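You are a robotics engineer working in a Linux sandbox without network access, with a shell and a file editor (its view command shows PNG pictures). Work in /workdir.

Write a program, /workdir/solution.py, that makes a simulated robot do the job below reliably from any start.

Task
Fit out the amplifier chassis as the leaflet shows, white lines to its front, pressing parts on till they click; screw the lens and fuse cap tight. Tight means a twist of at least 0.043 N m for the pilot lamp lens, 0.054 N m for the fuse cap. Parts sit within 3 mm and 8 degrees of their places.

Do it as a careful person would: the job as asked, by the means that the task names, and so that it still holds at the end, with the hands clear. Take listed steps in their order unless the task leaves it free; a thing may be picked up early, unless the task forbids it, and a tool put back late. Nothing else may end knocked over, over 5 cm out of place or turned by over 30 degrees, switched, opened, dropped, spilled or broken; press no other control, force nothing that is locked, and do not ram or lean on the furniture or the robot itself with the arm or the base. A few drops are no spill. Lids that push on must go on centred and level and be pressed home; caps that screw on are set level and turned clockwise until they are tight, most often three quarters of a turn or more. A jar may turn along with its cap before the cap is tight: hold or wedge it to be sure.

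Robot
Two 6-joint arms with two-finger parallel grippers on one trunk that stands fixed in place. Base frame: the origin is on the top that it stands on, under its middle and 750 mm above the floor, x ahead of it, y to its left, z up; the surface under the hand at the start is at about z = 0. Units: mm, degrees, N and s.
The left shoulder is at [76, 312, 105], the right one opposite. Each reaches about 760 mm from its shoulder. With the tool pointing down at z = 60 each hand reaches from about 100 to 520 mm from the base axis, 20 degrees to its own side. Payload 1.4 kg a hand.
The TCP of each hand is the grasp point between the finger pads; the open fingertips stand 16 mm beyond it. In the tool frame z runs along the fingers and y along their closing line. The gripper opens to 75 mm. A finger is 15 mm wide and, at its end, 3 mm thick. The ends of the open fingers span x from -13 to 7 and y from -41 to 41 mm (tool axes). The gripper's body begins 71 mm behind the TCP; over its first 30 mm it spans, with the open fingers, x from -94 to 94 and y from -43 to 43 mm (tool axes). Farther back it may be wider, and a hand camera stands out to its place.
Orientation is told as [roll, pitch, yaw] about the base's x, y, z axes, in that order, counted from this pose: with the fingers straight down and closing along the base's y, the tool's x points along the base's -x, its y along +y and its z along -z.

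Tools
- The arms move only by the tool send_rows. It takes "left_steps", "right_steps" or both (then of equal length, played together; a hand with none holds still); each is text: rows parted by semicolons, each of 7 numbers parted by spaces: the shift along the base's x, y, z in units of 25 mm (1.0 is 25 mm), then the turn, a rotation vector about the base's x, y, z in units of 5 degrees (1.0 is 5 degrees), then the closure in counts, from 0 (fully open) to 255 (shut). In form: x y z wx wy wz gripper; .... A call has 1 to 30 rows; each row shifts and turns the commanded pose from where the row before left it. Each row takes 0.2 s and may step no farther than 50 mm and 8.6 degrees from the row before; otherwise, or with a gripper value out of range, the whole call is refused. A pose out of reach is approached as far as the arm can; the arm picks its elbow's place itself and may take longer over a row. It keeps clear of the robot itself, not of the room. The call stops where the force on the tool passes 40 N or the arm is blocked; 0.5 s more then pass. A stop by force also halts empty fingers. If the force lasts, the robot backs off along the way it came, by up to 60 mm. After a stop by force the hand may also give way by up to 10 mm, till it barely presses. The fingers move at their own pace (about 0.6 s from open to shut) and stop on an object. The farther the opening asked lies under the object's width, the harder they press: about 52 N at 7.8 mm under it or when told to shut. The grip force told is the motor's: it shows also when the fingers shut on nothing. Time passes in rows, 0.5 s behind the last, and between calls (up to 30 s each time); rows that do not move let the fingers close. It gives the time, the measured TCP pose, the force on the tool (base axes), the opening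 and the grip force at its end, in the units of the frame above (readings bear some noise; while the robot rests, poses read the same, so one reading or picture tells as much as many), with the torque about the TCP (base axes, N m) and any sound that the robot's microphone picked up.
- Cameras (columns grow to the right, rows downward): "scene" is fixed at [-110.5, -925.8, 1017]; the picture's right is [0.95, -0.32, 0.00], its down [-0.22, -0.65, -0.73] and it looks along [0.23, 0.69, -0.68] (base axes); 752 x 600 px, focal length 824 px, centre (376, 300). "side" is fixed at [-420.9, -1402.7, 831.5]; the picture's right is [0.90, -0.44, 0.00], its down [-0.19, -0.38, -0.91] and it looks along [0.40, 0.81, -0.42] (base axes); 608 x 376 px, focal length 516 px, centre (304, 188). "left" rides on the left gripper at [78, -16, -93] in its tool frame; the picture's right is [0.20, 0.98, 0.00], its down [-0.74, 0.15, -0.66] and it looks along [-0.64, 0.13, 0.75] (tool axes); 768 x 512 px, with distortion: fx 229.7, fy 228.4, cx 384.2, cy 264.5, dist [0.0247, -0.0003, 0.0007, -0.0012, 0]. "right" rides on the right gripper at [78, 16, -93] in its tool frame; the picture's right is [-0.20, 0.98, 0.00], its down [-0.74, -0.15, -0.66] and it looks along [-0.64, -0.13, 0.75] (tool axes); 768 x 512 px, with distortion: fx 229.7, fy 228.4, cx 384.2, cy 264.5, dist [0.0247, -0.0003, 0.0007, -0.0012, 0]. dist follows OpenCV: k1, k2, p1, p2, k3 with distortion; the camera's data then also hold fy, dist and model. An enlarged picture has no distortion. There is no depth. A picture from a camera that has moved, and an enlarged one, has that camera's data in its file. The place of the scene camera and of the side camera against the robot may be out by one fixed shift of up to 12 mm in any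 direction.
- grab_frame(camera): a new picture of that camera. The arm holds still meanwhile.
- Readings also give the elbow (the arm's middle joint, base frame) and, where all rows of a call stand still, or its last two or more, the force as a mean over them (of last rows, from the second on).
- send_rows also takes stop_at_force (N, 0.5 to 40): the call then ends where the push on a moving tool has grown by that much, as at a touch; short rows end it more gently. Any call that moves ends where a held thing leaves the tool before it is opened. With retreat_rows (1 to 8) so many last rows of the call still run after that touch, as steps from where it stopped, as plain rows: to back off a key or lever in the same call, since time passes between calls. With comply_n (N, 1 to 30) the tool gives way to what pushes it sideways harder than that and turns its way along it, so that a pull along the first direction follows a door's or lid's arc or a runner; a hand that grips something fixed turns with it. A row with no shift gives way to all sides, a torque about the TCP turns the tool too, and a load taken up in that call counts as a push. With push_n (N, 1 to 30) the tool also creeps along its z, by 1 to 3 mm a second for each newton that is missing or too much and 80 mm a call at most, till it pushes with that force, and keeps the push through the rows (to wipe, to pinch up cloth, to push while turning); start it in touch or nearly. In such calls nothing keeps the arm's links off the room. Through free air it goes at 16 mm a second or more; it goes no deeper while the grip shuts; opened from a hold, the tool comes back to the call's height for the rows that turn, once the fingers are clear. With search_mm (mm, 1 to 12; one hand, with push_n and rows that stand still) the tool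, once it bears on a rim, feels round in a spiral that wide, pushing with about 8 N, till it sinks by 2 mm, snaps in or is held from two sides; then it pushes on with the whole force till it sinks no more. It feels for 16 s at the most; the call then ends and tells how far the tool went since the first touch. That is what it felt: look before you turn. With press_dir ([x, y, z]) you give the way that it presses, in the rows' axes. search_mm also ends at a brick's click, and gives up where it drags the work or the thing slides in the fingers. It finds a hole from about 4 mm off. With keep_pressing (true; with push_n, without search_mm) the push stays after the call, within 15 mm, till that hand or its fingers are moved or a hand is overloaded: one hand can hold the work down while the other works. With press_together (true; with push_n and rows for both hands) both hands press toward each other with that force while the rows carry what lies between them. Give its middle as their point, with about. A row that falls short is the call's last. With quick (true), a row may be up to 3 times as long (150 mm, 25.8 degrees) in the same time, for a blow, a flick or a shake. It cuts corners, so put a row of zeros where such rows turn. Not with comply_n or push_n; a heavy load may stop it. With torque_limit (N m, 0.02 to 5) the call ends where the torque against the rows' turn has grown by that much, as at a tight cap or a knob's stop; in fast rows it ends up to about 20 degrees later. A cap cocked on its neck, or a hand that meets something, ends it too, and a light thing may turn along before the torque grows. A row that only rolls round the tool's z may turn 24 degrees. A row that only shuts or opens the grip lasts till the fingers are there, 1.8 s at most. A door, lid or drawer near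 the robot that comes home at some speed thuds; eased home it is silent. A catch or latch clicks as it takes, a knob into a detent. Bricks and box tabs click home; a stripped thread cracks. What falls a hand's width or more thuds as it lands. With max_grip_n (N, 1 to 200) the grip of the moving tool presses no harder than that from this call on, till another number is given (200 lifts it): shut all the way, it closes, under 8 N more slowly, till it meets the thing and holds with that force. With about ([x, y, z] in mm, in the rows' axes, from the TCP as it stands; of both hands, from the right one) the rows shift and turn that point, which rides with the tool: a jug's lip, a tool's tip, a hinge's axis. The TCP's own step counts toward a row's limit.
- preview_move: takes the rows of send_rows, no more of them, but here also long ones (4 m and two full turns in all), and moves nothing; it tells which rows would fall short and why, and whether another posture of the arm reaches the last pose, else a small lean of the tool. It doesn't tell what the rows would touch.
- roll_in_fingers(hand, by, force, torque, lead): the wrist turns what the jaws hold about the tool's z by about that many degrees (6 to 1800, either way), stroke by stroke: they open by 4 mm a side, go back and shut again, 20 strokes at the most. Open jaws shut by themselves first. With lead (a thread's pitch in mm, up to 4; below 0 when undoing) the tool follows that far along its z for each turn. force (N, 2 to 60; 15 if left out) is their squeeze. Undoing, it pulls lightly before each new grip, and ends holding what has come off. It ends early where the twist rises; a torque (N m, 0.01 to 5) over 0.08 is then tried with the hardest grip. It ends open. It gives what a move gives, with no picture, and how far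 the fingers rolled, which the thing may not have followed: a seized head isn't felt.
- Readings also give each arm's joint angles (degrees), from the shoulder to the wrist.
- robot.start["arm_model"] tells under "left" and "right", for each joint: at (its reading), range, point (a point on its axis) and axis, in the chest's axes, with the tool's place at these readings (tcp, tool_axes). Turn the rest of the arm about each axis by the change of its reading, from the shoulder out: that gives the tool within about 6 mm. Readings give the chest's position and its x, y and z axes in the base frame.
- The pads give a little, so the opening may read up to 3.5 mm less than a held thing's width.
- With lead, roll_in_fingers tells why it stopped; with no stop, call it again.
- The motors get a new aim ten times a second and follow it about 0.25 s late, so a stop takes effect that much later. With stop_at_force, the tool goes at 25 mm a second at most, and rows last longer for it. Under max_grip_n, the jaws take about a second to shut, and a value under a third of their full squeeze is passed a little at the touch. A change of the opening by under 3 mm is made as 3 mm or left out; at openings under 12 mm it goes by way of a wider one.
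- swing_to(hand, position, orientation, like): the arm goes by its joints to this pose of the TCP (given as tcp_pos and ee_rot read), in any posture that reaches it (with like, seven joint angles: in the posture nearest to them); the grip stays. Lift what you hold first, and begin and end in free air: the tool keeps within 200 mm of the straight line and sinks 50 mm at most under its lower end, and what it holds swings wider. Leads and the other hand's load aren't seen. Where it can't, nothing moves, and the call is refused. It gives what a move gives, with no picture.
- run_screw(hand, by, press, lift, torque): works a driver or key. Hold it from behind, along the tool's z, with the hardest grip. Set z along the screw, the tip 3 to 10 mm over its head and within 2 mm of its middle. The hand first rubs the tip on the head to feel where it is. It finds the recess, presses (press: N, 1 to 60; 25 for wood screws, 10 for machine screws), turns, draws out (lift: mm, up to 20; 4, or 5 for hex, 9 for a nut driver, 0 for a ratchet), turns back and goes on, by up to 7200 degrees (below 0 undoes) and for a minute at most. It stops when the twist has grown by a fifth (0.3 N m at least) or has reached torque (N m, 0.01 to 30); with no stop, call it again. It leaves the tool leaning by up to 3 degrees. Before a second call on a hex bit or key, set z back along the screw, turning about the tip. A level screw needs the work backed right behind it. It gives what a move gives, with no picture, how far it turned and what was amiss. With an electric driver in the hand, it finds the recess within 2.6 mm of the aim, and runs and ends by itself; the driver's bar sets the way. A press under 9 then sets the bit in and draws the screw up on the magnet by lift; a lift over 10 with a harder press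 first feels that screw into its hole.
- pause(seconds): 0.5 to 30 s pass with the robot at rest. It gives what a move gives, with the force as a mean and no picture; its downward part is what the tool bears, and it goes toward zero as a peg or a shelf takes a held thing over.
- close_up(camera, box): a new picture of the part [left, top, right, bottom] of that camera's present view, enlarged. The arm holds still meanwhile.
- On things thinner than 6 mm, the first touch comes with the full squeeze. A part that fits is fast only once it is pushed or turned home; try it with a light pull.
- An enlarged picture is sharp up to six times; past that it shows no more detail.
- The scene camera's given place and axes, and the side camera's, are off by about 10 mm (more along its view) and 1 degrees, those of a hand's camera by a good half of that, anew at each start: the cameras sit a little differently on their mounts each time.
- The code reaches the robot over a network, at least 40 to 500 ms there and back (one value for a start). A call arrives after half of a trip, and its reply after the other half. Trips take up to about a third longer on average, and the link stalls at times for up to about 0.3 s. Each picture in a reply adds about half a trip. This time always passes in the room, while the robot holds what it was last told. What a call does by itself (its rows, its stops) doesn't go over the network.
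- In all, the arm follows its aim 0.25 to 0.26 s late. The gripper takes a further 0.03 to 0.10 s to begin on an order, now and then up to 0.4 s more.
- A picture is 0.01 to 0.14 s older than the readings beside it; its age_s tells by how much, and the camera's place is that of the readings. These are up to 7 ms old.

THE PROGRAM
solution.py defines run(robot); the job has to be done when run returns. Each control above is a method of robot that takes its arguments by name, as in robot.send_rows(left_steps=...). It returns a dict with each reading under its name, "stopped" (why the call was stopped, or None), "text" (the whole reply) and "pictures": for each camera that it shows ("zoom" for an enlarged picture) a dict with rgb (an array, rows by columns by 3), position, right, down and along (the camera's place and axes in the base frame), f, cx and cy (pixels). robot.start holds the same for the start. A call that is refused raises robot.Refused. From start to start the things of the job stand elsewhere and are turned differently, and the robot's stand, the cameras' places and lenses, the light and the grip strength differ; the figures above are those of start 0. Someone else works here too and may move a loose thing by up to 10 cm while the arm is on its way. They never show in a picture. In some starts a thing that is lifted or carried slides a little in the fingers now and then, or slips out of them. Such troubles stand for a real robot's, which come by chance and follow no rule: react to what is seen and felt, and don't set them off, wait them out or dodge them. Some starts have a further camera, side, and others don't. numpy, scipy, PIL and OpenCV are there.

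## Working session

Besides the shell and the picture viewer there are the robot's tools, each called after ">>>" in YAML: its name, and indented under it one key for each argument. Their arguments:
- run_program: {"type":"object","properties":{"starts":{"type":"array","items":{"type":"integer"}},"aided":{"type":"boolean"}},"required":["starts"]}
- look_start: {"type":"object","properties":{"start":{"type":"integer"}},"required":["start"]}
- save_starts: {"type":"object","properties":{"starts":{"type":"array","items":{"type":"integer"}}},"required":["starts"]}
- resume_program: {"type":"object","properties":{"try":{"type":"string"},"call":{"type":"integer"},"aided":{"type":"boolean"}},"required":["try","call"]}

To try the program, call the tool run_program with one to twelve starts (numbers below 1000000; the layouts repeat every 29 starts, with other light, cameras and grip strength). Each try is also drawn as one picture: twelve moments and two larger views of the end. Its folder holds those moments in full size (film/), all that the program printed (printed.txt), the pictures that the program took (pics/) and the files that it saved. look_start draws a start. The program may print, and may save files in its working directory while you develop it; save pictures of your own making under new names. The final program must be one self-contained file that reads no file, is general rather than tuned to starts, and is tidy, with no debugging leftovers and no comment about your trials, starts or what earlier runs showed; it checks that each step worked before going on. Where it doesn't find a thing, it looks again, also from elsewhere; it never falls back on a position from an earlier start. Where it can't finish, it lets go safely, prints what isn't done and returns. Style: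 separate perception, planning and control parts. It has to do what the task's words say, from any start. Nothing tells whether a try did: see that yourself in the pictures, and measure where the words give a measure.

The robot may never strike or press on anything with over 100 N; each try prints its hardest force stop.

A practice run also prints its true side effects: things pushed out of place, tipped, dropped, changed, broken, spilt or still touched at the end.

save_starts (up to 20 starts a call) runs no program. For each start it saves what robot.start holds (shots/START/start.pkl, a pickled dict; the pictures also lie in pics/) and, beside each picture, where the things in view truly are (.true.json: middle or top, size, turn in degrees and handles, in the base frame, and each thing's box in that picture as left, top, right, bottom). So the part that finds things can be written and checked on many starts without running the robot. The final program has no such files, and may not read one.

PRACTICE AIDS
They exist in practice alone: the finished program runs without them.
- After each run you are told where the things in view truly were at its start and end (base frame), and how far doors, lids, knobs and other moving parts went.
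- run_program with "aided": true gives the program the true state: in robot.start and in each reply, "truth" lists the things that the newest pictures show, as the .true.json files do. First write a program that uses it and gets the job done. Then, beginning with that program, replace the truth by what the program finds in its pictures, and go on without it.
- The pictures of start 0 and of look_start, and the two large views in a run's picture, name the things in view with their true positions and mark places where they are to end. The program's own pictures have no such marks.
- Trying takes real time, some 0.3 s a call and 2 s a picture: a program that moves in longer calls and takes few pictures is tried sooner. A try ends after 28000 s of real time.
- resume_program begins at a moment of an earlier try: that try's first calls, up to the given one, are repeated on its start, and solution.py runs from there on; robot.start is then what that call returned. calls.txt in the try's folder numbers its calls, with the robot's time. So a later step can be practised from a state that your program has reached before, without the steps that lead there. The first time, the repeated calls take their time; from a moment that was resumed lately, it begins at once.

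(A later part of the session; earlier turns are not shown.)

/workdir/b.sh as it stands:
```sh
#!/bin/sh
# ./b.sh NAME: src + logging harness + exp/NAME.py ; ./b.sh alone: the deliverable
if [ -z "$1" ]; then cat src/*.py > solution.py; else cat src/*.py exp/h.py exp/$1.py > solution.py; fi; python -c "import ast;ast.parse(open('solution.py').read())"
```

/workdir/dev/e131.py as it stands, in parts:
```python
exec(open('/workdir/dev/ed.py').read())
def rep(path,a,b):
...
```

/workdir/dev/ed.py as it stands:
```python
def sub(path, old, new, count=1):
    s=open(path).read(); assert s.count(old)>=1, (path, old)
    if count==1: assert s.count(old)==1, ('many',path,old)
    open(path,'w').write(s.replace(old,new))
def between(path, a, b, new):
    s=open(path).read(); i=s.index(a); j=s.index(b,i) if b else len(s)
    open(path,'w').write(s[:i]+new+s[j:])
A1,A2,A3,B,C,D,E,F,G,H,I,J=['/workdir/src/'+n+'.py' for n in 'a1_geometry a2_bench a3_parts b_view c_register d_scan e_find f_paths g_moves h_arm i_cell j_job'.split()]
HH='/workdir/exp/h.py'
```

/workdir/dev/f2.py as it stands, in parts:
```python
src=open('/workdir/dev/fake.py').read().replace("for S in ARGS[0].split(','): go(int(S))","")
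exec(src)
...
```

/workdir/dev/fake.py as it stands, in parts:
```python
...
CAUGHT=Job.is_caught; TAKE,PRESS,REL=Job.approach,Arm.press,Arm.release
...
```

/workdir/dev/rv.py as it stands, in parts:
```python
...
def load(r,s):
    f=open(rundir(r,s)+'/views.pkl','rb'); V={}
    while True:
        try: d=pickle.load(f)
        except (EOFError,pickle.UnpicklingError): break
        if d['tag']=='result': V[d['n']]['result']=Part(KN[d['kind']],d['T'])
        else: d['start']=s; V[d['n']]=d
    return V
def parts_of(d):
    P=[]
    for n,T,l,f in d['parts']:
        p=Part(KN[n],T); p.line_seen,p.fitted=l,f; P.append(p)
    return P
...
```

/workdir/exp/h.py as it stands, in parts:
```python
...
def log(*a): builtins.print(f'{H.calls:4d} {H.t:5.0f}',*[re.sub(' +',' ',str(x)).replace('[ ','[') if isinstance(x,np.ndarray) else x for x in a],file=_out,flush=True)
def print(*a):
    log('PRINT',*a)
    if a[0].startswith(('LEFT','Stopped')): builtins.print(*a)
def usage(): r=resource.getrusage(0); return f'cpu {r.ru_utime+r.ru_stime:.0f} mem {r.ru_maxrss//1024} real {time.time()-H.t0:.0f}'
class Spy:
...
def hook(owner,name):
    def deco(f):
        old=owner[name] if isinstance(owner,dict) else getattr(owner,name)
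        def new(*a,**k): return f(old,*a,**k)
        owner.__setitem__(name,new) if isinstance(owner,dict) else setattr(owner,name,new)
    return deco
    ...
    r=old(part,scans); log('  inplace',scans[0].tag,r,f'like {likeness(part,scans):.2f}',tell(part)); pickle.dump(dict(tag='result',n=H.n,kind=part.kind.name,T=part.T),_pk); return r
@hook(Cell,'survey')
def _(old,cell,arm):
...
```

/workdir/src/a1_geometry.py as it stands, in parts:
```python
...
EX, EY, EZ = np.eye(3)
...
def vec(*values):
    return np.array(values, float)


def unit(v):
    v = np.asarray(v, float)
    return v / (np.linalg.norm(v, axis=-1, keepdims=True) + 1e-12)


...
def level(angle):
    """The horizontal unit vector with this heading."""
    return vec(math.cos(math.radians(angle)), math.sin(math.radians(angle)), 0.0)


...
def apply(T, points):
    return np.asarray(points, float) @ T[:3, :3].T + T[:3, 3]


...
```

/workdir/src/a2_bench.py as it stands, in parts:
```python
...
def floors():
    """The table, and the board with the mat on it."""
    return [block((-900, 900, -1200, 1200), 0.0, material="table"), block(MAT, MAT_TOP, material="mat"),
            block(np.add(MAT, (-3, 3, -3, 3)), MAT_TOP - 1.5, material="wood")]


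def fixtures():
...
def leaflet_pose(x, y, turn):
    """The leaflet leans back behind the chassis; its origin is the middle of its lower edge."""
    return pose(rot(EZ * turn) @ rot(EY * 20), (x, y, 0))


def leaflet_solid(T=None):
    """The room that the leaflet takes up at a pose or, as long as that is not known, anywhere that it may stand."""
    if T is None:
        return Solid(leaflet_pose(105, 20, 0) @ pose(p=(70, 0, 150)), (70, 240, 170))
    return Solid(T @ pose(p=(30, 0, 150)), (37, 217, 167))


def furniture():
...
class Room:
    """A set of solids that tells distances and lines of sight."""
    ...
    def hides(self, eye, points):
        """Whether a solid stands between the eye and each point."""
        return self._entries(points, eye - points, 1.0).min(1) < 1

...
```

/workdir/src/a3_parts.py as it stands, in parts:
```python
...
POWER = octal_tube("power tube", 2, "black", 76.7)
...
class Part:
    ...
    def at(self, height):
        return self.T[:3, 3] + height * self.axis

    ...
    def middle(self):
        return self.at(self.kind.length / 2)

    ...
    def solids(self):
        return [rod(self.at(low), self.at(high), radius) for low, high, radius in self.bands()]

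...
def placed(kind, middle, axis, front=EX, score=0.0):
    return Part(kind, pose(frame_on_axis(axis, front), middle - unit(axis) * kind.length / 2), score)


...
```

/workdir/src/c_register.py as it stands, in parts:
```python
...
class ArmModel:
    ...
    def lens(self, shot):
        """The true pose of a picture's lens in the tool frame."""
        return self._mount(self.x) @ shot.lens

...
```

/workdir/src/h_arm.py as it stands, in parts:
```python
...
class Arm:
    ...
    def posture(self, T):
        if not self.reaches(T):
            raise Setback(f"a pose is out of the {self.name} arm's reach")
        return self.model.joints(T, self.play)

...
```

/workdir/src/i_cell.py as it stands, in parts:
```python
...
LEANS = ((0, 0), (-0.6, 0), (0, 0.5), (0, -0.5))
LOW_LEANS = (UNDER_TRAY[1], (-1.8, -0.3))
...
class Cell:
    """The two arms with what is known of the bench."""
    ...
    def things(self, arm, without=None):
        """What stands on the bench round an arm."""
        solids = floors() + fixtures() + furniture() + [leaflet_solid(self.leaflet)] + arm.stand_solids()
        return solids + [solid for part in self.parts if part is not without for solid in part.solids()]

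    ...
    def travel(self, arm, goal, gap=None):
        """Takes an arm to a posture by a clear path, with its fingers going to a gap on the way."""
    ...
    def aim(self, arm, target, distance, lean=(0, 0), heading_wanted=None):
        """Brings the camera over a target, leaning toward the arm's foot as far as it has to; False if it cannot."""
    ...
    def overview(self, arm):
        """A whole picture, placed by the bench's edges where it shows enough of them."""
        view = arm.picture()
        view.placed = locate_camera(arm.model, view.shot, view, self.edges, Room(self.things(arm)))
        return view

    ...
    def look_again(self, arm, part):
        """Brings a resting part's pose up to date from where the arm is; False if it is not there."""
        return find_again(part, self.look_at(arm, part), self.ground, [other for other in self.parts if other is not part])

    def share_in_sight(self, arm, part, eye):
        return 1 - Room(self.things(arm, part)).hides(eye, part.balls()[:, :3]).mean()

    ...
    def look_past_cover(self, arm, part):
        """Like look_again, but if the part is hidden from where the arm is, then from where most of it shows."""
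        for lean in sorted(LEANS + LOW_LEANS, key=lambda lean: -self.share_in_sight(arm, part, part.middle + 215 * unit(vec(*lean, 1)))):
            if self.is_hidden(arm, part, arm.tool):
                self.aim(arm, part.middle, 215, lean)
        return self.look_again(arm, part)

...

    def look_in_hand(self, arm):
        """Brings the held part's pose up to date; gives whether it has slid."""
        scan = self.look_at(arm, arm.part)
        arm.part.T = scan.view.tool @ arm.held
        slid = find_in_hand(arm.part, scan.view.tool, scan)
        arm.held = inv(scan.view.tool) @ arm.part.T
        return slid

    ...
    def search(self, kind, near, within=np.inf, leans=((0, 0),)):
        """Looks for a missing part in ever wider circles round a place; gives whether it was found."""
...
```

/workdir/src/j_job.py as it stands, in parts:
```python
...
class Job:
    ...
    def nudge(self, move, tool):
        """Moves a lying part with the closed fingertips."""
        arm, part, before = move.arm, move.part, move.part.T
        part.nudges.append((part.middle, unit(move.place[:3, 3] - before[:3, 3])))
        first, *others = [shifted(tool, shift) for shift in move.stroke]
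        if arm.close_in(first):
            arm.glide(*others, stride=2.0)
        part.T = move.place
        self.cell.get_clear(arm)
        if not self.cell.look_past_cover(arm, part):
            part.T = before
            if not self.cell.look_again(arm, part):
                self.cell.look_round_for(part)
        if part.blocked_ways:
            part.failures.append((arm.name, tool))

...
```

```bash
cd /workdir; cat dev/fake.py | head -82
```

```text
import sys
ARGS=sys.argv[1:]; sys.argv=['x']
exec(open('/workdir/dev/p1.py').read().split("if __name__")[0])
import traceback
class Fake:
    class Refused(Exception): pass
    def __init__(s,st):
        s.start=st; s.t=0; s.calls=0; s.pics=0
        s.cmd={n:pose_from_reading(st[n+'_tcp_pos'],st[n+'_ee_rot']) for n in('left','right')}; s.at=dict(s.cmd); s.gap={n:75.0 for n in s.cmd}; s.turn=0; s.worst=(99,''); s.snapped=set()
    def reply(s,stopped=None,text=''):
        r={'stopped':stopped,'text':text}; s.calls+=1
        for n,T in s.at.items():
            r[n+'_tcp_pos']=T[:3,3]; r[n+'_ee_rot']=Rotation.from_matrix(T[:3,:3]@TOOL_DOWN.T).as_euler('xyz',degrees=True); r[n+'_finger_gap']=s.gap[n]; r[n+'_joint angles']=[0]*7
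        return r
    def pause(s,seconds): s.t+=seconds; return s.reply()
    def send_rows(s,left_steps=None,right_steps=None,torque_limit=None,max_grip_n=None):
        n='left' if left_steps else 'right'; arm=next(a for a in s.job.cell.arms if a.name==n); text=''; s.t+=0.6
        rows=[vec(*r.split()) for r in (left_steps or right_steps).split(';')]; assert len(rows)<=30
        for r in rows:
            if not np.isfinite(r).all(): raise ValueError('nan row')
            if norm(r[:3])>2 or norm(r[3:6])*5>8.6: print('   REFUSED',r); raise s.Refused('row too long')
        for r in rows:
            s.t+=0.2; C=s.cmd[n]=pose(rot(r[3:6]*5)@s.cmd[n][:3,:3],s.cmd[n][:3,3]+25*r[:3]); q=arm.kinematics.inverse(C)
            if np.isnan(q).any(): print('   NAN pose',n,C[:3,3],arm.q); continue
            want=75*(1-r[6]/255)
            if want>s.gap[n] or r[6]<255: s.gap[n]=want
            elif not arm.part: s.gap[n]=s.move.gap if s.move else 0
            pressing=False
            if arm.part:
                seat=s.job.seats[0]
                if getattr(s,'pressing',None) is not None:
                    pressing=True; text='heard: snap'; s.snapped.add(arm.part); continue
                P=Part(arm.part.kind,arm.model.tool(q,arm.play)@arm.held)
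                if arm.part in s.snapped: continue
                g=P.T[2,3]-seat.home-0.8 if norm((P.T[:3,3]-seat.place)[:2])<9 else s.job.cell.ground.gap(P.kind,P.middle[None],P.axis[None])[0]+0.0
                if g<0 and (g>-16 or norm((P.T[:3,3]-seat.place)[:2])<9): C=shifted(C,-g*EZ)
                if torque_limit:
                    s.turn-=r[5]*5
                    if s.turn>1100: s.cmd[n]=s.at[n]; return s.reply('the torque grew')
            if arm.kinematics.margin(q)<-0.5: print('   LIMIT',n,q)
            s.at[n]=C
            if s.watch:
                cl=Clearance(arm.model,Room(s.job.cell.things(arm,arm.part or s.move and s.move.part)+s.job.cell.other(arm).solids()),s.gap[n]); q=arm.kinematics.inverse(C); c=cl.of_arm(q)
                if c<s.worst[0]:
                    (sh,el,wr,ro),T=arm.model.chain(q); P=np.concatenate([apply(T,cl.balls[:,:3]),np.linspace(el,wr,7),[(wr+ro)/2]]); d=cl.room.distances(P)-np.r_[cl.balls[:,3],[38]*8][:,None]; i,k=np.unravel_index(d.argmin(),d.shape)
                    s.worst=(round(c,1),s.job.seats[0].name,[f.name for f in traceback.extract_stack()[-6:-2]],round(d.min(),1),cl.balls[i].round() if i<len(cl.balls) else i-len(cl.balls),cl.room.solids[k].T[:3,3].round(),cl.room.solids[k].half.round(),q.round())
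        return s.reply(None,text)
def go(S):
    fa,parts=setup_truth(S); st=pickle.load(open(f'/workdir/shots/{S}/start.pkl','rb')); R=Fake(st); job=R.job=Job(R); R.watch=False; R.move=None
    rnd=np.random.default_rng(S); g=globals()
    def survey(cell,arm):
        arm.model.x=fa[cell.arms.index(arm)].model.x; cell.parts=parts; cell.unseen[arm.name]=[]; cell.rest(arm); R.watch=arm.name=='right'
    Cell.survey=survey
    def look(cell,arm,part): R.pics+=2
    Cell.look_at=look; Cell.look_in_hand=lambda c,a:look(c,a,None)
    Cell.search=lambda *a,**k: print('   search') or False
    def again(part,scan,ground,others):
        if part.kind.line and not part.line_seen and part.tilt<30 and rnd.random()<0.5:
            part.T=part.T@pose(rot(EZ*rnd.normal(0,30))); part.line_seen=True
        return True
    g['find_again']=again; g['find_in_place']=lambda *a:True; Job.is_caught=lambda j,a,t: CAUGHT(j,a,t) or True
    def take(j,move):
        seat=j.seats[0]; R.move=move; R.turn=0; r=TAKE(j,move)
        if 'v' in ARGS: print('  ',seat.name,move.part.kind.name,move.arm.name,'seat' if move.seated else 'park',r is not None,f't{R.t:.0f}',move.part.middle.round(),'>',move.place[:3,3].round(),f'c{move.cost:.0f} lean{angle_between(move.grip[:3,2],-EZ):.0f} t{angle_between(move.place[:3,2],EZ):.0f}')
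        if R.worst[0]<-0.5: print('   near',R.worst)
        R.worst=(99,''); return r
    Job.approach=take
    def press(a,q,f):
        R.pressing=True; r=PRESS(a,q,f); R.pressing=None; return r
    Arm.press=press
    def rel(a,gap,gently=False): R.snapped.clear(); REL(a,gap,gently)
    Arm.release=rel
    t0=time.time()
    while job.seats:
        try: job.run() if not R.watch else [ (job.fill(job.seats[0]),job.seats.pop(0))]
        except (Setback,GiveUp) as e: print('   STOP',e); job.finish(); job.seats.pop(0)
    job.finish()
    print('layout',S,f't {R.t:.0f} calls {R.calls} pics {R.pics} cpu {time.time()-t0:.0f}',flush=True)
CAUGHT=Job.is_caught; TAKE,PRESS,REL=Job.approach,Arm.press,Arm.release
for S in ARGS[0].split(','): go(int(S))
```

```bash
cd /workdir; python - <<'E'
s=open('dev/fake.py').read()
s=s.replace("    Cell.search=lambda","    Cell.overview=lambda c,a:None\n    def hid(c,a,p,t):\n        r=HID(c,a,p,t)\n        if r: print('   hidden',p.kind.name,p.middle.round(),round(p.tilt),round(c.share_in_sight(a,p,apply(t,a.lens[:3,3])),2),'eye',apply(t,a.lens[:3,3]).round(),traceback.extract_stack()[-2].name)\n        return r\n    Cell.is_hidden=hid\n    Cell.search=lambda")
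s=s.replace("CAUGHT=Job.is_caught;","HID=Cell.is_hidden; CAUGHT=Job.is_caught;")
open('dev/fake.py','w').write(s)
E
(timeout 500 python dev/fake.py 3,0,1,2,4,5,6,7 > /tmp/f1.txt 2>&1 &) ; timeout 500 python dev/fake.py 8,9,10,11,12,13,14,15 > /tmp/f2.txt 2>&1; cut -c1-170 /tmp/f1.txt /tmp/f2.txt | grep -v "near"
```

```text
   hidden power tube [ 72. 251.  51.] 0 0.25 eye [  4. 336. 188.] come_before
   hidden power tube [ 72. 251.  51.] 0 0.25 eye [-147.  138.  260.] look_past_cover
   hidden power tube [ 72. 251.  51.] 0 0.25 eye [ 72. 251. 266.] look_past_cover
   hidden power tube [ 72. 251.  51.] 0 0.25 eye [-39. 252. 235.] look_past_cover
   hidden power tube [ 72. 251.  51.] 0 0.25 eye [ 71. 347. 243.] look_past_cover
   hidden power tube [ 72. 251.  51.] 0 0.25 eye [ 72. 155. 244.] look_past_cover
   hidden power tube [ 72. 251.  51.] 0 0.25 eye [-96. 219. 181.] look_past_cover
layout 3 t 1136 calls 602 pics 232 cpu 122
   hidden power tube [158. 486.  16.] 90 0.12 eye [159. 399. 158.] come_before
   hidden power tube [157. 248.  16.] 90 0.0 eye [119. 210. 163.] come_before
   hidden power tube [157. 248.  16.] 90 0.0 eye [ 51.  55. 270.] look_past_cover
   hidden preamp tube [ 11. 352.  42.] 0 0.29 eye [-42. 412. 188.] come_before
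   hidden preamp tube [ 11. 352.  42.] 0 0.29 eye [-23. -73. 271.] look_past_cover
   hidden preamp tube [ 11. 352.  42.] 0 0.29 eye [ 11. 351. 257.] look_past_cover
   hidden preamp tube [ 11. 352.  42.] 0 0.29 eye [-99. 352. 227.] look_past_cover
   hidden preamp tube [ 11. 352.  42.] 0 0.29 eye [ 11. 448. 235.] look_past_cover
   hidden preamp tube [ 11. 352.  42.] 0 0.29 eye [ 11. 256. 235.] look_past_cover
   hidden preamp tube [ 11. 352.  42.] 0 0.29 eye [-157.  320.  172.] look_past_cover
layout 0 t 1187 calls 622 pics 246 cpu 153
   hidden power tube [ 72. 251.  51.] 0 0.25 eye [  4. 336. 188.] come_before
   hidden power tube [ 72. 251.  51.] 0 0.25 eye [ 51.  55. 270.] look_past_cover
   hidden power tube [ 72. 251.  51.] 0 0.25 eye [ 72. 251. 266.] look_past_cover
   hidden power tube [ 72. 251.  51.] 0 0.25 eye [-39. 252. 236.] look_past_cover
   hidden power tube [ 72. 251.  51.] 0 0.25 eye [ 71. 347. 243.] look_past_cover
   hidden power tube [ 72. 251.  51.] 0 0.25 eye [ 72. 155. 244.] look_past_cover
   hidden power tube [ 72. 251.  51.] 0 0.25 eye [-96. 219. 181.] look_past_cover
layout 1 t 1163 calls 625 pics 240 cpu 141
   hidden power tube [ 72. 251.  51.] 0 0.25 eye [-34. 235. 188.] come_before
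   hidden power tube [ 72. 251.  51.] 0 0.25 eye [-147.  238.  260.] look_past_cover
   hidden power tube [ 72. 251.  51.] 0 0.25 eye [ 72. 251. 266.] look_past_cover
   hidden power tube [ 72. 251.  51.] 0 0.25 eye [-38. 252. 236.] look_past_cover
   hidden power tube [ 72. 251.  51.] 0 0.25 eye [ 72. 348. 243.] look_past_cover
   hidden power tube [ 72. 251.  51.] 0 0.25 eye [ 72. 155. 244.] look_past_cover
   hidden power tube [ 72. 251.  51.] 0 0.25 eye [-96. 219. 181.] look_past_cover
   hidden capacitor [ 72. 309.  46.] 0 0.2 eye [-35. 302. 178.] come_before
   hidden capacitor [ 72. 309.  46.] 0 0.2 eye [ 30. -55. 279.] look_past_cover
   hidden capacitor [ 72. 309.  46.] 0 0.2 eye [ 72. 308. 261.] look_past_cover
   hidden capacitor [ 72. 309.  46.] 0 0.2 eye [-38. 309. 231.] look_past_cover
   hidden capacitor [ 72. 309.  46.] 0 0.2 eye [ 72. 405. 239.] look_past_cover
   hidden capacitor [ 72. 309.  46.] 0 0.2 eye [ 72. 213. 239.] look_past_cover
   hidden capacitor [ 72. 309.  46.] 0 0.2 eye [-96. 277. 176.] look_past_cover
layout 8 t 1116 calls 577 pics 214 cpu 110
   hidden preamp tube [127. 225.  10.] 90 0.06 eye [ 20. 337. 100.] look_past_cover
   hidden preamp tube [127. 225.  10.] 90 0.06 eye [127. 226. 225.] look_past_cover
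   hidden preamp tube [127. 225.  10.] 90 0.06 eye [ 17. 226. 195.] look_past_cover
   hidden preamp tube [127. 225.  10.] 90 0.06 eye [127. 322. 202.] look_past_cover
   hidden preamp tube [127. 225.  10.] 90 0.06 eye [127. 129. 203.] look_past_cover
   hidden preamp tube [127. 225.  10.] 90 0.06 eye [-41. 193. 140.] look_past_cover
   hidden preamp tube [127. 225.  10.] 90 0.06 eye [ 99. 161. 177.] come_before
   hidden preamp tube [127. 225.  10.] 90 0.06 eye [-59. 194. 114.] look_past_cover
   hidden preamp tube [127. 225.  10.] 90 0.06 eye [127. 226. 225.] look_past_cover
   hidden preamp tube [127. 225.  10.] 90 0.06 eye [ 16. 226. 195.] look_past_cover
   hidden preamp tube [127. 225.  10.] 90 0.06 eye [126. 322. 202.] look_past_cover
   hidden preamp tube [127. 225.  10.] 90 0.06 eye [127. 129. 203.] look_past_cover
   hidden preamp tube [127. 225.  10.] 90 0.06 eye [-41. 193. 140.] look_past_cover
   hidden preamp tube [130. 229.  10.] 90 0.0 eye [ 95. 168. 202.] look_past_cover
   hidden preamp tube [130. 229.  10.] 90 0.0 eye [130. 230. 225.] look_past_cover
   hidden preamp tube [130. 229.  10.] 90 0.0 eye [ 20. 230. 195.] look_past_cover
   hidden preamp tube [130. 229.  10.] 90 0.0 eye [130. 326. 202.] look_past_cover
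   hidden preamp tube [130. 229.  10.] 90 0.0 eye [130. 133. 203.] look_past_cover
   hidden preamp tube [130. 229.  10.] 90 0.0 eye [-38. 197. 140.] look_past_cover
   search
preamp tube: no way is found to take a preamp tube
   search
   search
   search
   search
   search
   STOP no preamp tube is to be seen
layout 9 t 1157 calls 598 pics 236 cpu 255
   hidden preamp tube [ 11. 252.  42.] 0 0.29 eye [-65. 277. 188.] come_before
   hidden preamp tube [ 11. 252.  42.] 0 0.29 eye [-23. -73. 271.] look_past_cover
   hidden preamp tube [ 11. 252.  42.] 0 0.29 eye [ 11. 251. 257.] look_past_cover
   hidden preamp tube [ 11. 252.  42.] 0 0.29 eye [-99. 252. 227.] look_past_cover
   hidden preamp tube [ 11. 252.  42.] 0 0.29 eye [ 11. 348. 235.] look_past_cover
   hidden preamp tube [ 11. 252.  42.] 0 0.29 eye [ 11. 156. 235.] look_past_cover
   hidden preamp tube [ 11. 252.  42.] 0 0.29 eye [-150.  222.  182.] look_past_cover
layout 10 t 1198 calls 632 pics 238 cpu 123
```

```bash
cd /workdir; pkill -f dev/fake.py; grep -n "class Part" -A62 src/a3_parts.py | grep -n -A14 "def balls\|def at"; cat > dev/t132.py <<'E'
exec(open('/workdir/dev/rv.py').read())
import glob,re
rows=[]
for r in (31,33,34,41):
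    for dd in sorted(glob.glob(f'/workdir/runs/{r:03d}_start*')):
        s=int(dd.split('start')[-1]); V=load(r,s); log=open(dd+'/log.txt').read()
        m=re.search(r'SURVEY left.*leaflet \[(.*?)\]',log); lf=leaflet_pose(*map(float,m.group(1).split())) if m else None
        for l in log.split('\n'):
            m=re.search(r'again #(\d+).*? (True|False) moved (\S+) like (\S+) (.*)',l)
            if not m: continue
            d=V[int(m.group(1))]
            if d['without'] is None: continue
            P=parts_of(d); p=P[d['without']]; eye=d['T'][:3,3]
            room=Room(floors()+fixtures()+furniture()+[leaflet_solid(lf)]+[so for q in P if q is not p for so in q.solids()])
            pts=np.array([p.at(h) for h in np.linspace(0.05,0.95,10)*p.kind.length])
            sh=1-room.hides(eye,pts).mean()
            rows.append((r,s,sh,m.group(2)=='True'))
            if sh<0.45: print(r,s,s%29,round(sh,2),l[:150])
print(len(rows),[ (t,sum(x[2]<t for x in rows if x[0]<41)) for t in (0.15,0.25,0.35,0.45,0.55)])
E
python dev/t132.py
```

```text
21:87-    def at(self, height):
22-88-        return self.T[:3, 3] + height * self.axis
23-89-
24-90-    @property
25-91-    def middle(self):
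26-92-        return self.at(self.kind.length / 2)
27-93-
28-94-    @property
29-95-    def blocked_ways(self):
30-96-        return [way for start, way in self.nudges if norm(start - self.middle) < 4]
31-97-
32-98-    def bands(self):
33-99-        pins, radius = self.kind.pins
34-100-        return [(0.0, pins, radius)] * (pins > 0) + [(pins, self.kind.length, self.kind.radius)]
35-101-
--
39:105-    def balls(self):
40-106-        """Balls (x, y, z, radius) that roughly fill the part."""
41-107-        balls = []
42-108-        for low, high, radius in self.bands():
43-109-            r = min(radius, (high - low) / 2)
44-110-            rim = [(radius - r) * self.T[:3, :3] @ level(a) for a in range(0, 360, 60 if r < radius else 360)]
45-111-            for z in np.linspace(low + 0.7 * r, high - 0.7 * r, math.ceil((high - low) / (1.2 * r))):
46-112-                balls += [(*(self.at(z) + out), r) for out in rim]
47-113-        return np.array(balls)
48-114-
49-115-
50-116-def placed(kind, middle, axis, front=EX, score=0.0):
51-117-    return Part(kind, pose(frame_on_axis(axis, front), middle - unit(axis) * kind.length / 2), score)
52-118-
53-119-
31 232 0 0.3  143   256   again #24 cam0.6 True moved 2.7 like 0.67 power tub [156.3 486.6 15.6] t92.8 l-162 | err [-1.7 0.6 -0.4] t93
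31 232 0 0.3  151   272   again #25 cam0.3 False moved 0.0 like -0.39 power tub [147.2 481.8 16.9] t92.8 l-160 | err [-15.8 -5.2 0.9] t93
31 232 0 0.4  168   305   again #29 cam0.2 True moved 1.0 like 0.84 power tub [150.5 483.5 16.1] t92.8 l-166? | err [ 0.5 -0.5 1.1] t93
31 238 6 0.1  126   231   again #25 cam0.5 True moved 1.8 like 0.48 power tub [155.9 454. 15.7] t92.8 l-167 | err [-1.1 -1. 0.7] t93
31 238 6 0.0  856  1655   again #100 unplaced cam0.0 False moved 0.0 like 0.12 red knob [ -2.8 -229.6 18.7] t0.0 l77 | err [ 0.2 -0.6 0.7] t0 dl-0
31 238 6 0.0  864  1679   again #102 unplaced cam0.0 True moved 2.2 like 0.35 red knob [ -1.9 -227.9 18.5] t0.0 l77 | err [1.1 1.1 0.5] t0 dl-0
31 245 13 0.0  417   772   again #61 cam0.5 True moved 2.3 like 0.52 preamp tu [ 27.2 210.6 20. ] t90.0 | err [ 0.2 -0.4 1. ] t90
31 245 13 0.0  420   795   again #62 cam0.4 True moved 1.4 like 0.50 preamp tu [ 28.1 211.4 19.2] t90.0 | err [1.1 0.4 0.2] t90
31 245 13 0.0 1026  1963   again #123 unplaced cam0.0 False moved 0.0 like 0.00 red knob [ -20.3 -168.5 67.3] t0.8 l-150?
31 245 13 0.0 1036  1990   again #125 unplaced cam0.0 False moved 0.0 like 0.16 red knob [ -21.4 -169.4 69.2] t0.0 l-155
31 255 23 0.0  152   260   again #27 unplaced cam0.0 True moved 1.3 like 0.45 power tub [165.5 440.3 15.9] t92.8 l38? | err [ 0.5 -0.7 0.9] t93
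31 255 23 0.1  161   273   again #28 cam0.1 True moved 1.1 like 0.51 power tub [166.8 435. 15.6] t92.8 l36? | err [ 0.8 -0. 0.6] t93
31 255 23 0.0  165   310   again #29 cam0.3 True moved 1.1 like 0.47 power tub [166.1 435.6 16.1] t92.8 l36? | err [0.1 0.6 1.1] t93
31 255 23 0.0  172   323   again #30 cam0.0 True moved 0.9 like 0.46 power tub [165.1 444.9 15.9] t92.8 l36? | err [0.1 0.9 0.9] t93
31 255 23 0.0  176   337   again #31 cam0.2 False moved 0.0 like 0.00 power tub [165.1 444.9 15.9] t92.8 l36? | err [0.1 0.9 0.9] t93
31 255 23 0.0  185   356   again #34 cam0.7 False moved 0.0 like 0.00 power tub [166.1 445.7 16. ] t92.8 l36? | err [1.1 1.7 1. ] t93
31 257 25 0.4  147   208   again #24 cam0.3 True moved 1.2 like 0.72 power tub [156. 481.2 15.9] t92.8 l-13? | err [ 1. 1.2 -0.1] t93
31 257 25 0.0  168   272   again #27 cam0.3 True moved 2.4 like 0.43 power tub [163.4 480.4 16.2] t92.8 l-13? | err [0.4 3.4 0.2] t93
31 257 25 0.3  551   854   again #73 unplaced cam0.0 True moved 0.8 like 0.46 shield [ 73.1 -406.5 22.1] t90.0 | err [ 1.1 -0.5 1.1] t90
31 257 25 0.0  858  1384   again #98 cam0.4 True moved 1.5 like 0.40 red knob [ -65.9 -229.1 18. ] t0.0 l150
31 259 27 0.0  724  1433   again #83 cam0.6 False moved 0.0 like 0.00 red knob [ 36.2 -227.2 19.4] t0.0 l14 | err [ 0.2 -0.2 1.4] t0 dl-0
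31 259 27 0.1  731  1443   again #85 cam0.6 True moved 0.9 like 0.54 red knob [ 36.4 -227. 18.1] t0.0 l15 | err [ 0.4 -0. 0.1] t0 dl1
33 279 18 0.2  542   802   again #81 unplaced cam0.0 True moved 0.9 like 0.46 shield [ -34. -262.6 41.3] t0.0 | err [-0. -0.6 0.3] t180
33 279 18 0.2  548   812   again #83 unplaced cam0.0 False moved 0.0 like 0.29 shield [ -33.6 -262.9 40.4] t180.0 | err [ 0.4 -0.9 -0.6] t180
33 279 18 0.3  559   836   again #86 unplaced cam0.0 True moved 4.4 like 0.46 shield [ -31.7 -266.5 41.6] t0.0 | err [ 2.3 -4.5 0.6] t180
33 279 18 0.3  565   846   again #88 unplaced cam0.0 True moved 1.5 like 0.46 shield [ -33.3 -263.7 41.7] t0.0 | err [ 0.7 -1.7 0.7] t180
33 279 18 0.3  571   857   again #90 unplaced cam0.0 True moved 5.1 like 0.45 shield [ -31.6 -267.1 41.8] t0.0 | err [ 2.4 -5.1 0.8] t180
33 284 23 0.0  149   238   again #26 cam0.6 True moved 2.2 like 0.34 power tub [163.9 440.2 16.1] t92.8 l36? | err [-1.1 -0.8 1.1] t93
33 284 23 0.0  152   266   again #27 cam0.3 True moved 1.8 like 0.38 power tub [165.6 440.6 15.8] t92.8 l39? | err [ 0.6 -0.4 0.8] t93
33 284 23 0.0  156   299   again #28 cam0.6 False moved 0.0 like 0.26 power tub [165.6 440.6 15.8] t92.8 l39? | err [ 0.6 -0.4 0.8] t93
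33 284 23 0.0  183   428   again #33 cam0.5 True moved 1.2 like 0.41 power tub [165.9 437.9 15.5] t92.8 l26? | err [-0.1 0.9 0.5] t93
33 284 23 0.0  191   441   again #34 cam0.4 True moved 2.2 like 0.43 power tub [164.5 443.8 16.1] t92.8 l25? | err [ 0.5 -0.2 1.1] t93
33 284 23 0.0  195   454   again #35 cam0.4 False moved 0.0 like 0.00 power tub [164.5 443.8 16.1] t92.8 l25? | err [ 0.5 -0.2 1.1] t93
33 284 23 0.0  204   472   again #38 cam0.8 False moved 0.0 like 0.00 power tub [165.6 445. 16.1] t92.8 l38? | err [1.6 1. 1.1] t93
33 284 23 0.4 1036  1792   again #127 cam0.5 True moved 9.1 like 0.76 black kno [ -97. -254.5 9.6] t0.0 l157
33 296 6 0.1  110   178   again #20 cam0.3 True moved 1.3 like 0.59 power tub [154.2 453.4 16.3] t92.8 l-174 | err [0.2 0.4 1.3] t93
33 296 6 0.2  839  1426   again #96 unplaced cam0.0 True moved 1.6 like 0.61 red knob [ -2.2 -228.3 18.3] t0.0 l78 | err [0.8 0.7 0.3] t0 dl1
33 308 18 0.2  488   840   again #71 unplaced cam0.0 True moved 7.8 like 0.47 shield [ -29.7 -269.2 41.4] t0.0 | err [ 3.3 -7.2 0.4] t180
33 308 18 0.2  494   853   again #73 unplaced cam0.0 True moved 1.5 like 0.45 shield [ -33.4 -263.1 40.9] t0.0 | err [-0.4 -1.1 -0.1] t180
33 308 18 0.2  500   865   again #75 unplaced cam0.0 True moved 2.2 like 0.48 shield [ -33. -264. 40.8] t0.0 | err [ 0. -2. -0.2] t180
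33 308 18 0.2  518   906   again #81 unplaced cam0.0 False moved 0.0 like 0.24 shield [ -33.3 -262.4 40.4] t180.0 | err [-0.3 -0.4 -0.6] t180
33 308 18 0.2  529   936   again #84 unplaced cam0.0 True moved 2.4 like 0.47 shield [ -33.2 -264.7 40.8] t0.0 | err [-0.2 -2.7 -0.2] t180
33 308 18 0.2  541   961   again #88 unplaced cam0.0 True moved 2.0 like 0.46 shield [ -34. -263.3 40.7] t0.0 | err [-1. -1.3 -0.3] t180
33 316 26 0.1  815  1518   again #95 cam0.2 True moved 1.4 like 0.52 black kno [ -66.4 -230.3 19.1] t0.0 l91 | err [-0.4 0.7 1.1] t0 dl1
34 348 0 0.4  145   231   again #26 cam0.4 True moved 1.3 like 0.70 power tub [158.3 485.7 15.9] t92.8 l-159 | err [ 0.3 -0.3 -0.1] t93
34 361 13 0.0 1080  2032   again #139 unplaced cam0.0 True moved 1.4 like 0.50 red knob [ -20.5 -169. 68.8] t0.0 l-161
34 366 18 0.4  496   756   again #75 unplaced cam0.0 True moved 2.6 like 0.59 shield [ -34.9 -263.6 39.3] t180.0 | err [ 2.1 -1.6 -1.7] t180
41 616 7 0.1  237   410   again #63 cam0.2 False moved 0.0 like 0.07 shield [ 60.8 197.2 26.9] t82.1
41 616 7 0.0  240   415   again #64 cam0.4 False moved 0.0 like -0.37 shield [ 60.8 197.2 26.9] t82.1
41 616 7 0.0  491   840   again #142 cam0.4 True moved 1.9 like 0.54 shield [ 75.5 -170.5 22.9] t90.0
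41 616 7 0.1  497   878   again #144 cam0.2 False moved 0.0 like -0.20 shield [ 11.7 -168.2 77.7] t87.8
41 616 7 0.0  500   882   again #145 cam0.5 False moved 0.0 like -0.45 shield [ 11.7 -168.2 77.7] t87.8
41 616 7 0.0  512   896   again #149 cam0.5 True moved 5.2 like 0.60 shield [ 76. -174.7 21.9] t90.0
41 616 7 0.1  522   949   again #150 unplaced cam0.0 False moved 0.0 like -0.36 shield [ 76. -174.7 21.9] t90.0
41 616 7 0.4  544  1019   again #154 unplaced cam0.0 True moved 28.9 like 0.65 shield [ 54.7 -77. 80.3] t90.0
41 616 7 0.0  553  1040   again #155 cam0.5 True moved 52.5 like 0.48 shield [ 55.5 -107.8 122.7] t88.8
41 616 7 0.0  610  1166   again #171 cam0.4 True moved 3.9 like 0.59 shield [ 76.1 -165.8 21.6] t89.7
41 616 7 0.0  618  1213   again #172 unplaced cam0.0 False moved 0.0 like 0.00 shield [ 76.1 -165.8 21.6] t89.7
41 616 7 0.0  627  1232   again #174 cam0.2 False moved 0.0 like 0.00 shield [ 57.3 -122. 75.8] t81.3
41 616 7 0.0  630  1235   again #175 cam0.2 False moved 0.0 like 0.00 shield [ 57.3 -122. 75.8] t81.3
41 616 7 0.1  676  1328   again #189 cam0.3 True moved 6.7 like 0.56 shield [ 57.1 -106.6 71.8] t81.8
41 616 7 0.0  709  1437   again #194 cam0.2 True moved 24.5 like 0.58 shield [ 64.9 -125.1 110.1] t84.9
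41 616 7 0.1  720  1496   again #195 cam0.3 False moved 0.0 like 0.43 shield [ 64.9 -125.1 110.1] t84.9
41 616 7 0.1  778  1612   again #212 cam0.3 True moved 8.3 like 0.61 shield [ 51.5 -52.5 77.1] t81.4
41 616 7 0.0  786  1655   again #213 cam0.5 False moved 0.0 like 0.03 shield [ 51.5 -52.5 77.1] t81.4
1743 [(0.15, np.int64(27)), (0.25, np.int64(36)), (0.35, np.int64(42)), (0.45, np.int64(47)), (0.55, np.int64(54))]
```

```bash
cd /workdir; cat > dev/e133.py <<'E'
exec(open('/workdir/dev/ed.py').read())
between(I,'    def share_in_sight','    def look_in_hand','''    def get_sight_of(self, arm, part):
        """If other things hide a part from the camera, takes that to where more of it shows; gives whether it has."""
        room, moved = Room(self.things(arm, part)), False
        points = part.at(np.linspace(0.05, 0.95, 10)[:, None] * part.kind.length)
        hidden = {lean: room.hides(part.middle + 215 * unit(vec(*lean, 1)), points).mean() for lean in LEANS + LOW_LEANS}
        for lean in sorted(hidden, key=hidden.get):
            if room.hides(apply(arm.tool, arm.lens[:3, 3]), points).mean() > max(0.55, hidden[lean]):
                moved |= self.aim(arm, part.middle, 215, lean)
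        return moved

    def come_before(self, arm, part, tool, gap):
        """Brings the hand to a pose before a resting part, and the part's pose up to date; False if it is not there."""
        self.travel(arm, arm.posture(tool), gap)
        there = self.look_again(arm, part)
        if not there and self.get_sight_of(arm, part):
            there = self.look_again(arm, part)
            self.travel(arm, arm.posture(tool), gap)
            self.overview(arm)
        return there

''')
sub(J,'''        if not self.cell.look_past_cover(arm, part):
''','''        self.cell.get_sight_of(arm, part)
        if not self.cell.look_again(arm, part):
''')
s=open('/workdir/dev/fake.py').read()
i=s.index("    def hid(c,a,p,t)"); j=s.index("    Cell.search=lambda")
s=s[:i]+s[j:]; s=s.replace("HID=Cell.is_hidden; ","")
open('/workdir/dev/fake.py','w').write(s)
sub(HH,"@hook(Cell,'survey')","""@hook(Cell,'get_sight_of')
def _(old,cell,arm,part):
    r=old(cell,arm,part)
    if r: log('  sight from',apply(arm.tool,arm.lens[:3,3])-part.middle)
    return r
@hook(Cell,'survey')""")
E
python dev/e133.py; grep -n "is_hidden\|share_in_sight\|look_past_cover" src/*.py exp/h.py exp/x7.py
cat > dev/t134.py <<'E'
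exec(open('/workdir/dev/rv.py').read())
room=Room(floors()+fixtures()+furniture()+[leaflet_solid(leaflet_pose(150,20,0))])
for m,h in (((165,441,16),115),((165,452,16),115),((156,454,16),100),((157,248,16),90),((158,486,16),105),((130,229,10),60)):
    p=placed(POWER,vec(*m),level(h),EZ); pts=p.at(np.linspace(0.05,0.95,10)[:,None]*p.kind.length)
    print(m,{l:room.hides(p.middle+215*unit(vec(*l,1)),pts).mean() for l in LEANS+LOW_LEANS})
E
./b.sh; python dev/t134.py | sed 's/np.float64//g'; timeout 200 python dev/fake.py 3 2>&1 | tail -2
```

```text
(165, 441, 16) {(0, 0): (1.0), (-0.6, 0): (0.9), (0, 0.5): (0.9), (0, -0.5): (1.0), (-1.3, -0.25): (0.4), (-1.8, -0.3): (0.0)}
(165, 452, 16) {(0, 0): (0.9), (-0.6, 0): (0.9), (0, 0.5): (0.7), (0, -0.5): (1.0), (-1.3, -0.25): (0.4), (-1.8, -0.3): (0.0)}
(156, 454, 16) {(0, 0): (0.8), (-0.6, 0): (0.6), (0, 0.5): (0.6), (0, -0.5): (1.0), (-1.3, -0.25): (0.0), (-1.8, -0.3): (0.0)}
(157, 248, 16) {(0, 0): (0.3), (-0.6, 0): (0.3), (0, 0.5): (0.3), (0, -0.5): (0.5), (-1.3, -0.25): (0.4), (-1.8, -0.3): (0.4)}
(158, 486, 16) {(0, 0): (0.3), (-0.6, 0): (0.3), (0, 0.5): (0.3), (0, -0.5): (0.5), (-1.3, -0.25): (0.0), (-1.8, -0.3): (0.0)}
(130, 229, 10) {(0, 0): (0.0), (-0.6, 0): (0.0), (0, 0.5): (0.0), (0, -0.5): (0.0), (-1.3, -0.25): (0.1), (-1.8, -0.3): (0.1)}
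   near (-1.6, 'second power socket', ['take', 'grip', 'grip', 'set_gap'], np.float64(-1.6), array([  3., -18., -11.,   4.]), array([166., 435.,  38.]), array([24., 40.,  2.]), array([ 54.,  42.,  71.,  52.,   4., -74.]))
layout 3 t 1124 calls 598 pics 232 cpu 105
```

```bash
cd /workdir; cp solution.py bak/solution_v17.py; rm -r bak/src_17; cp -r src bak/src_17; ./b.sh x7
```

```text
(no output)
```

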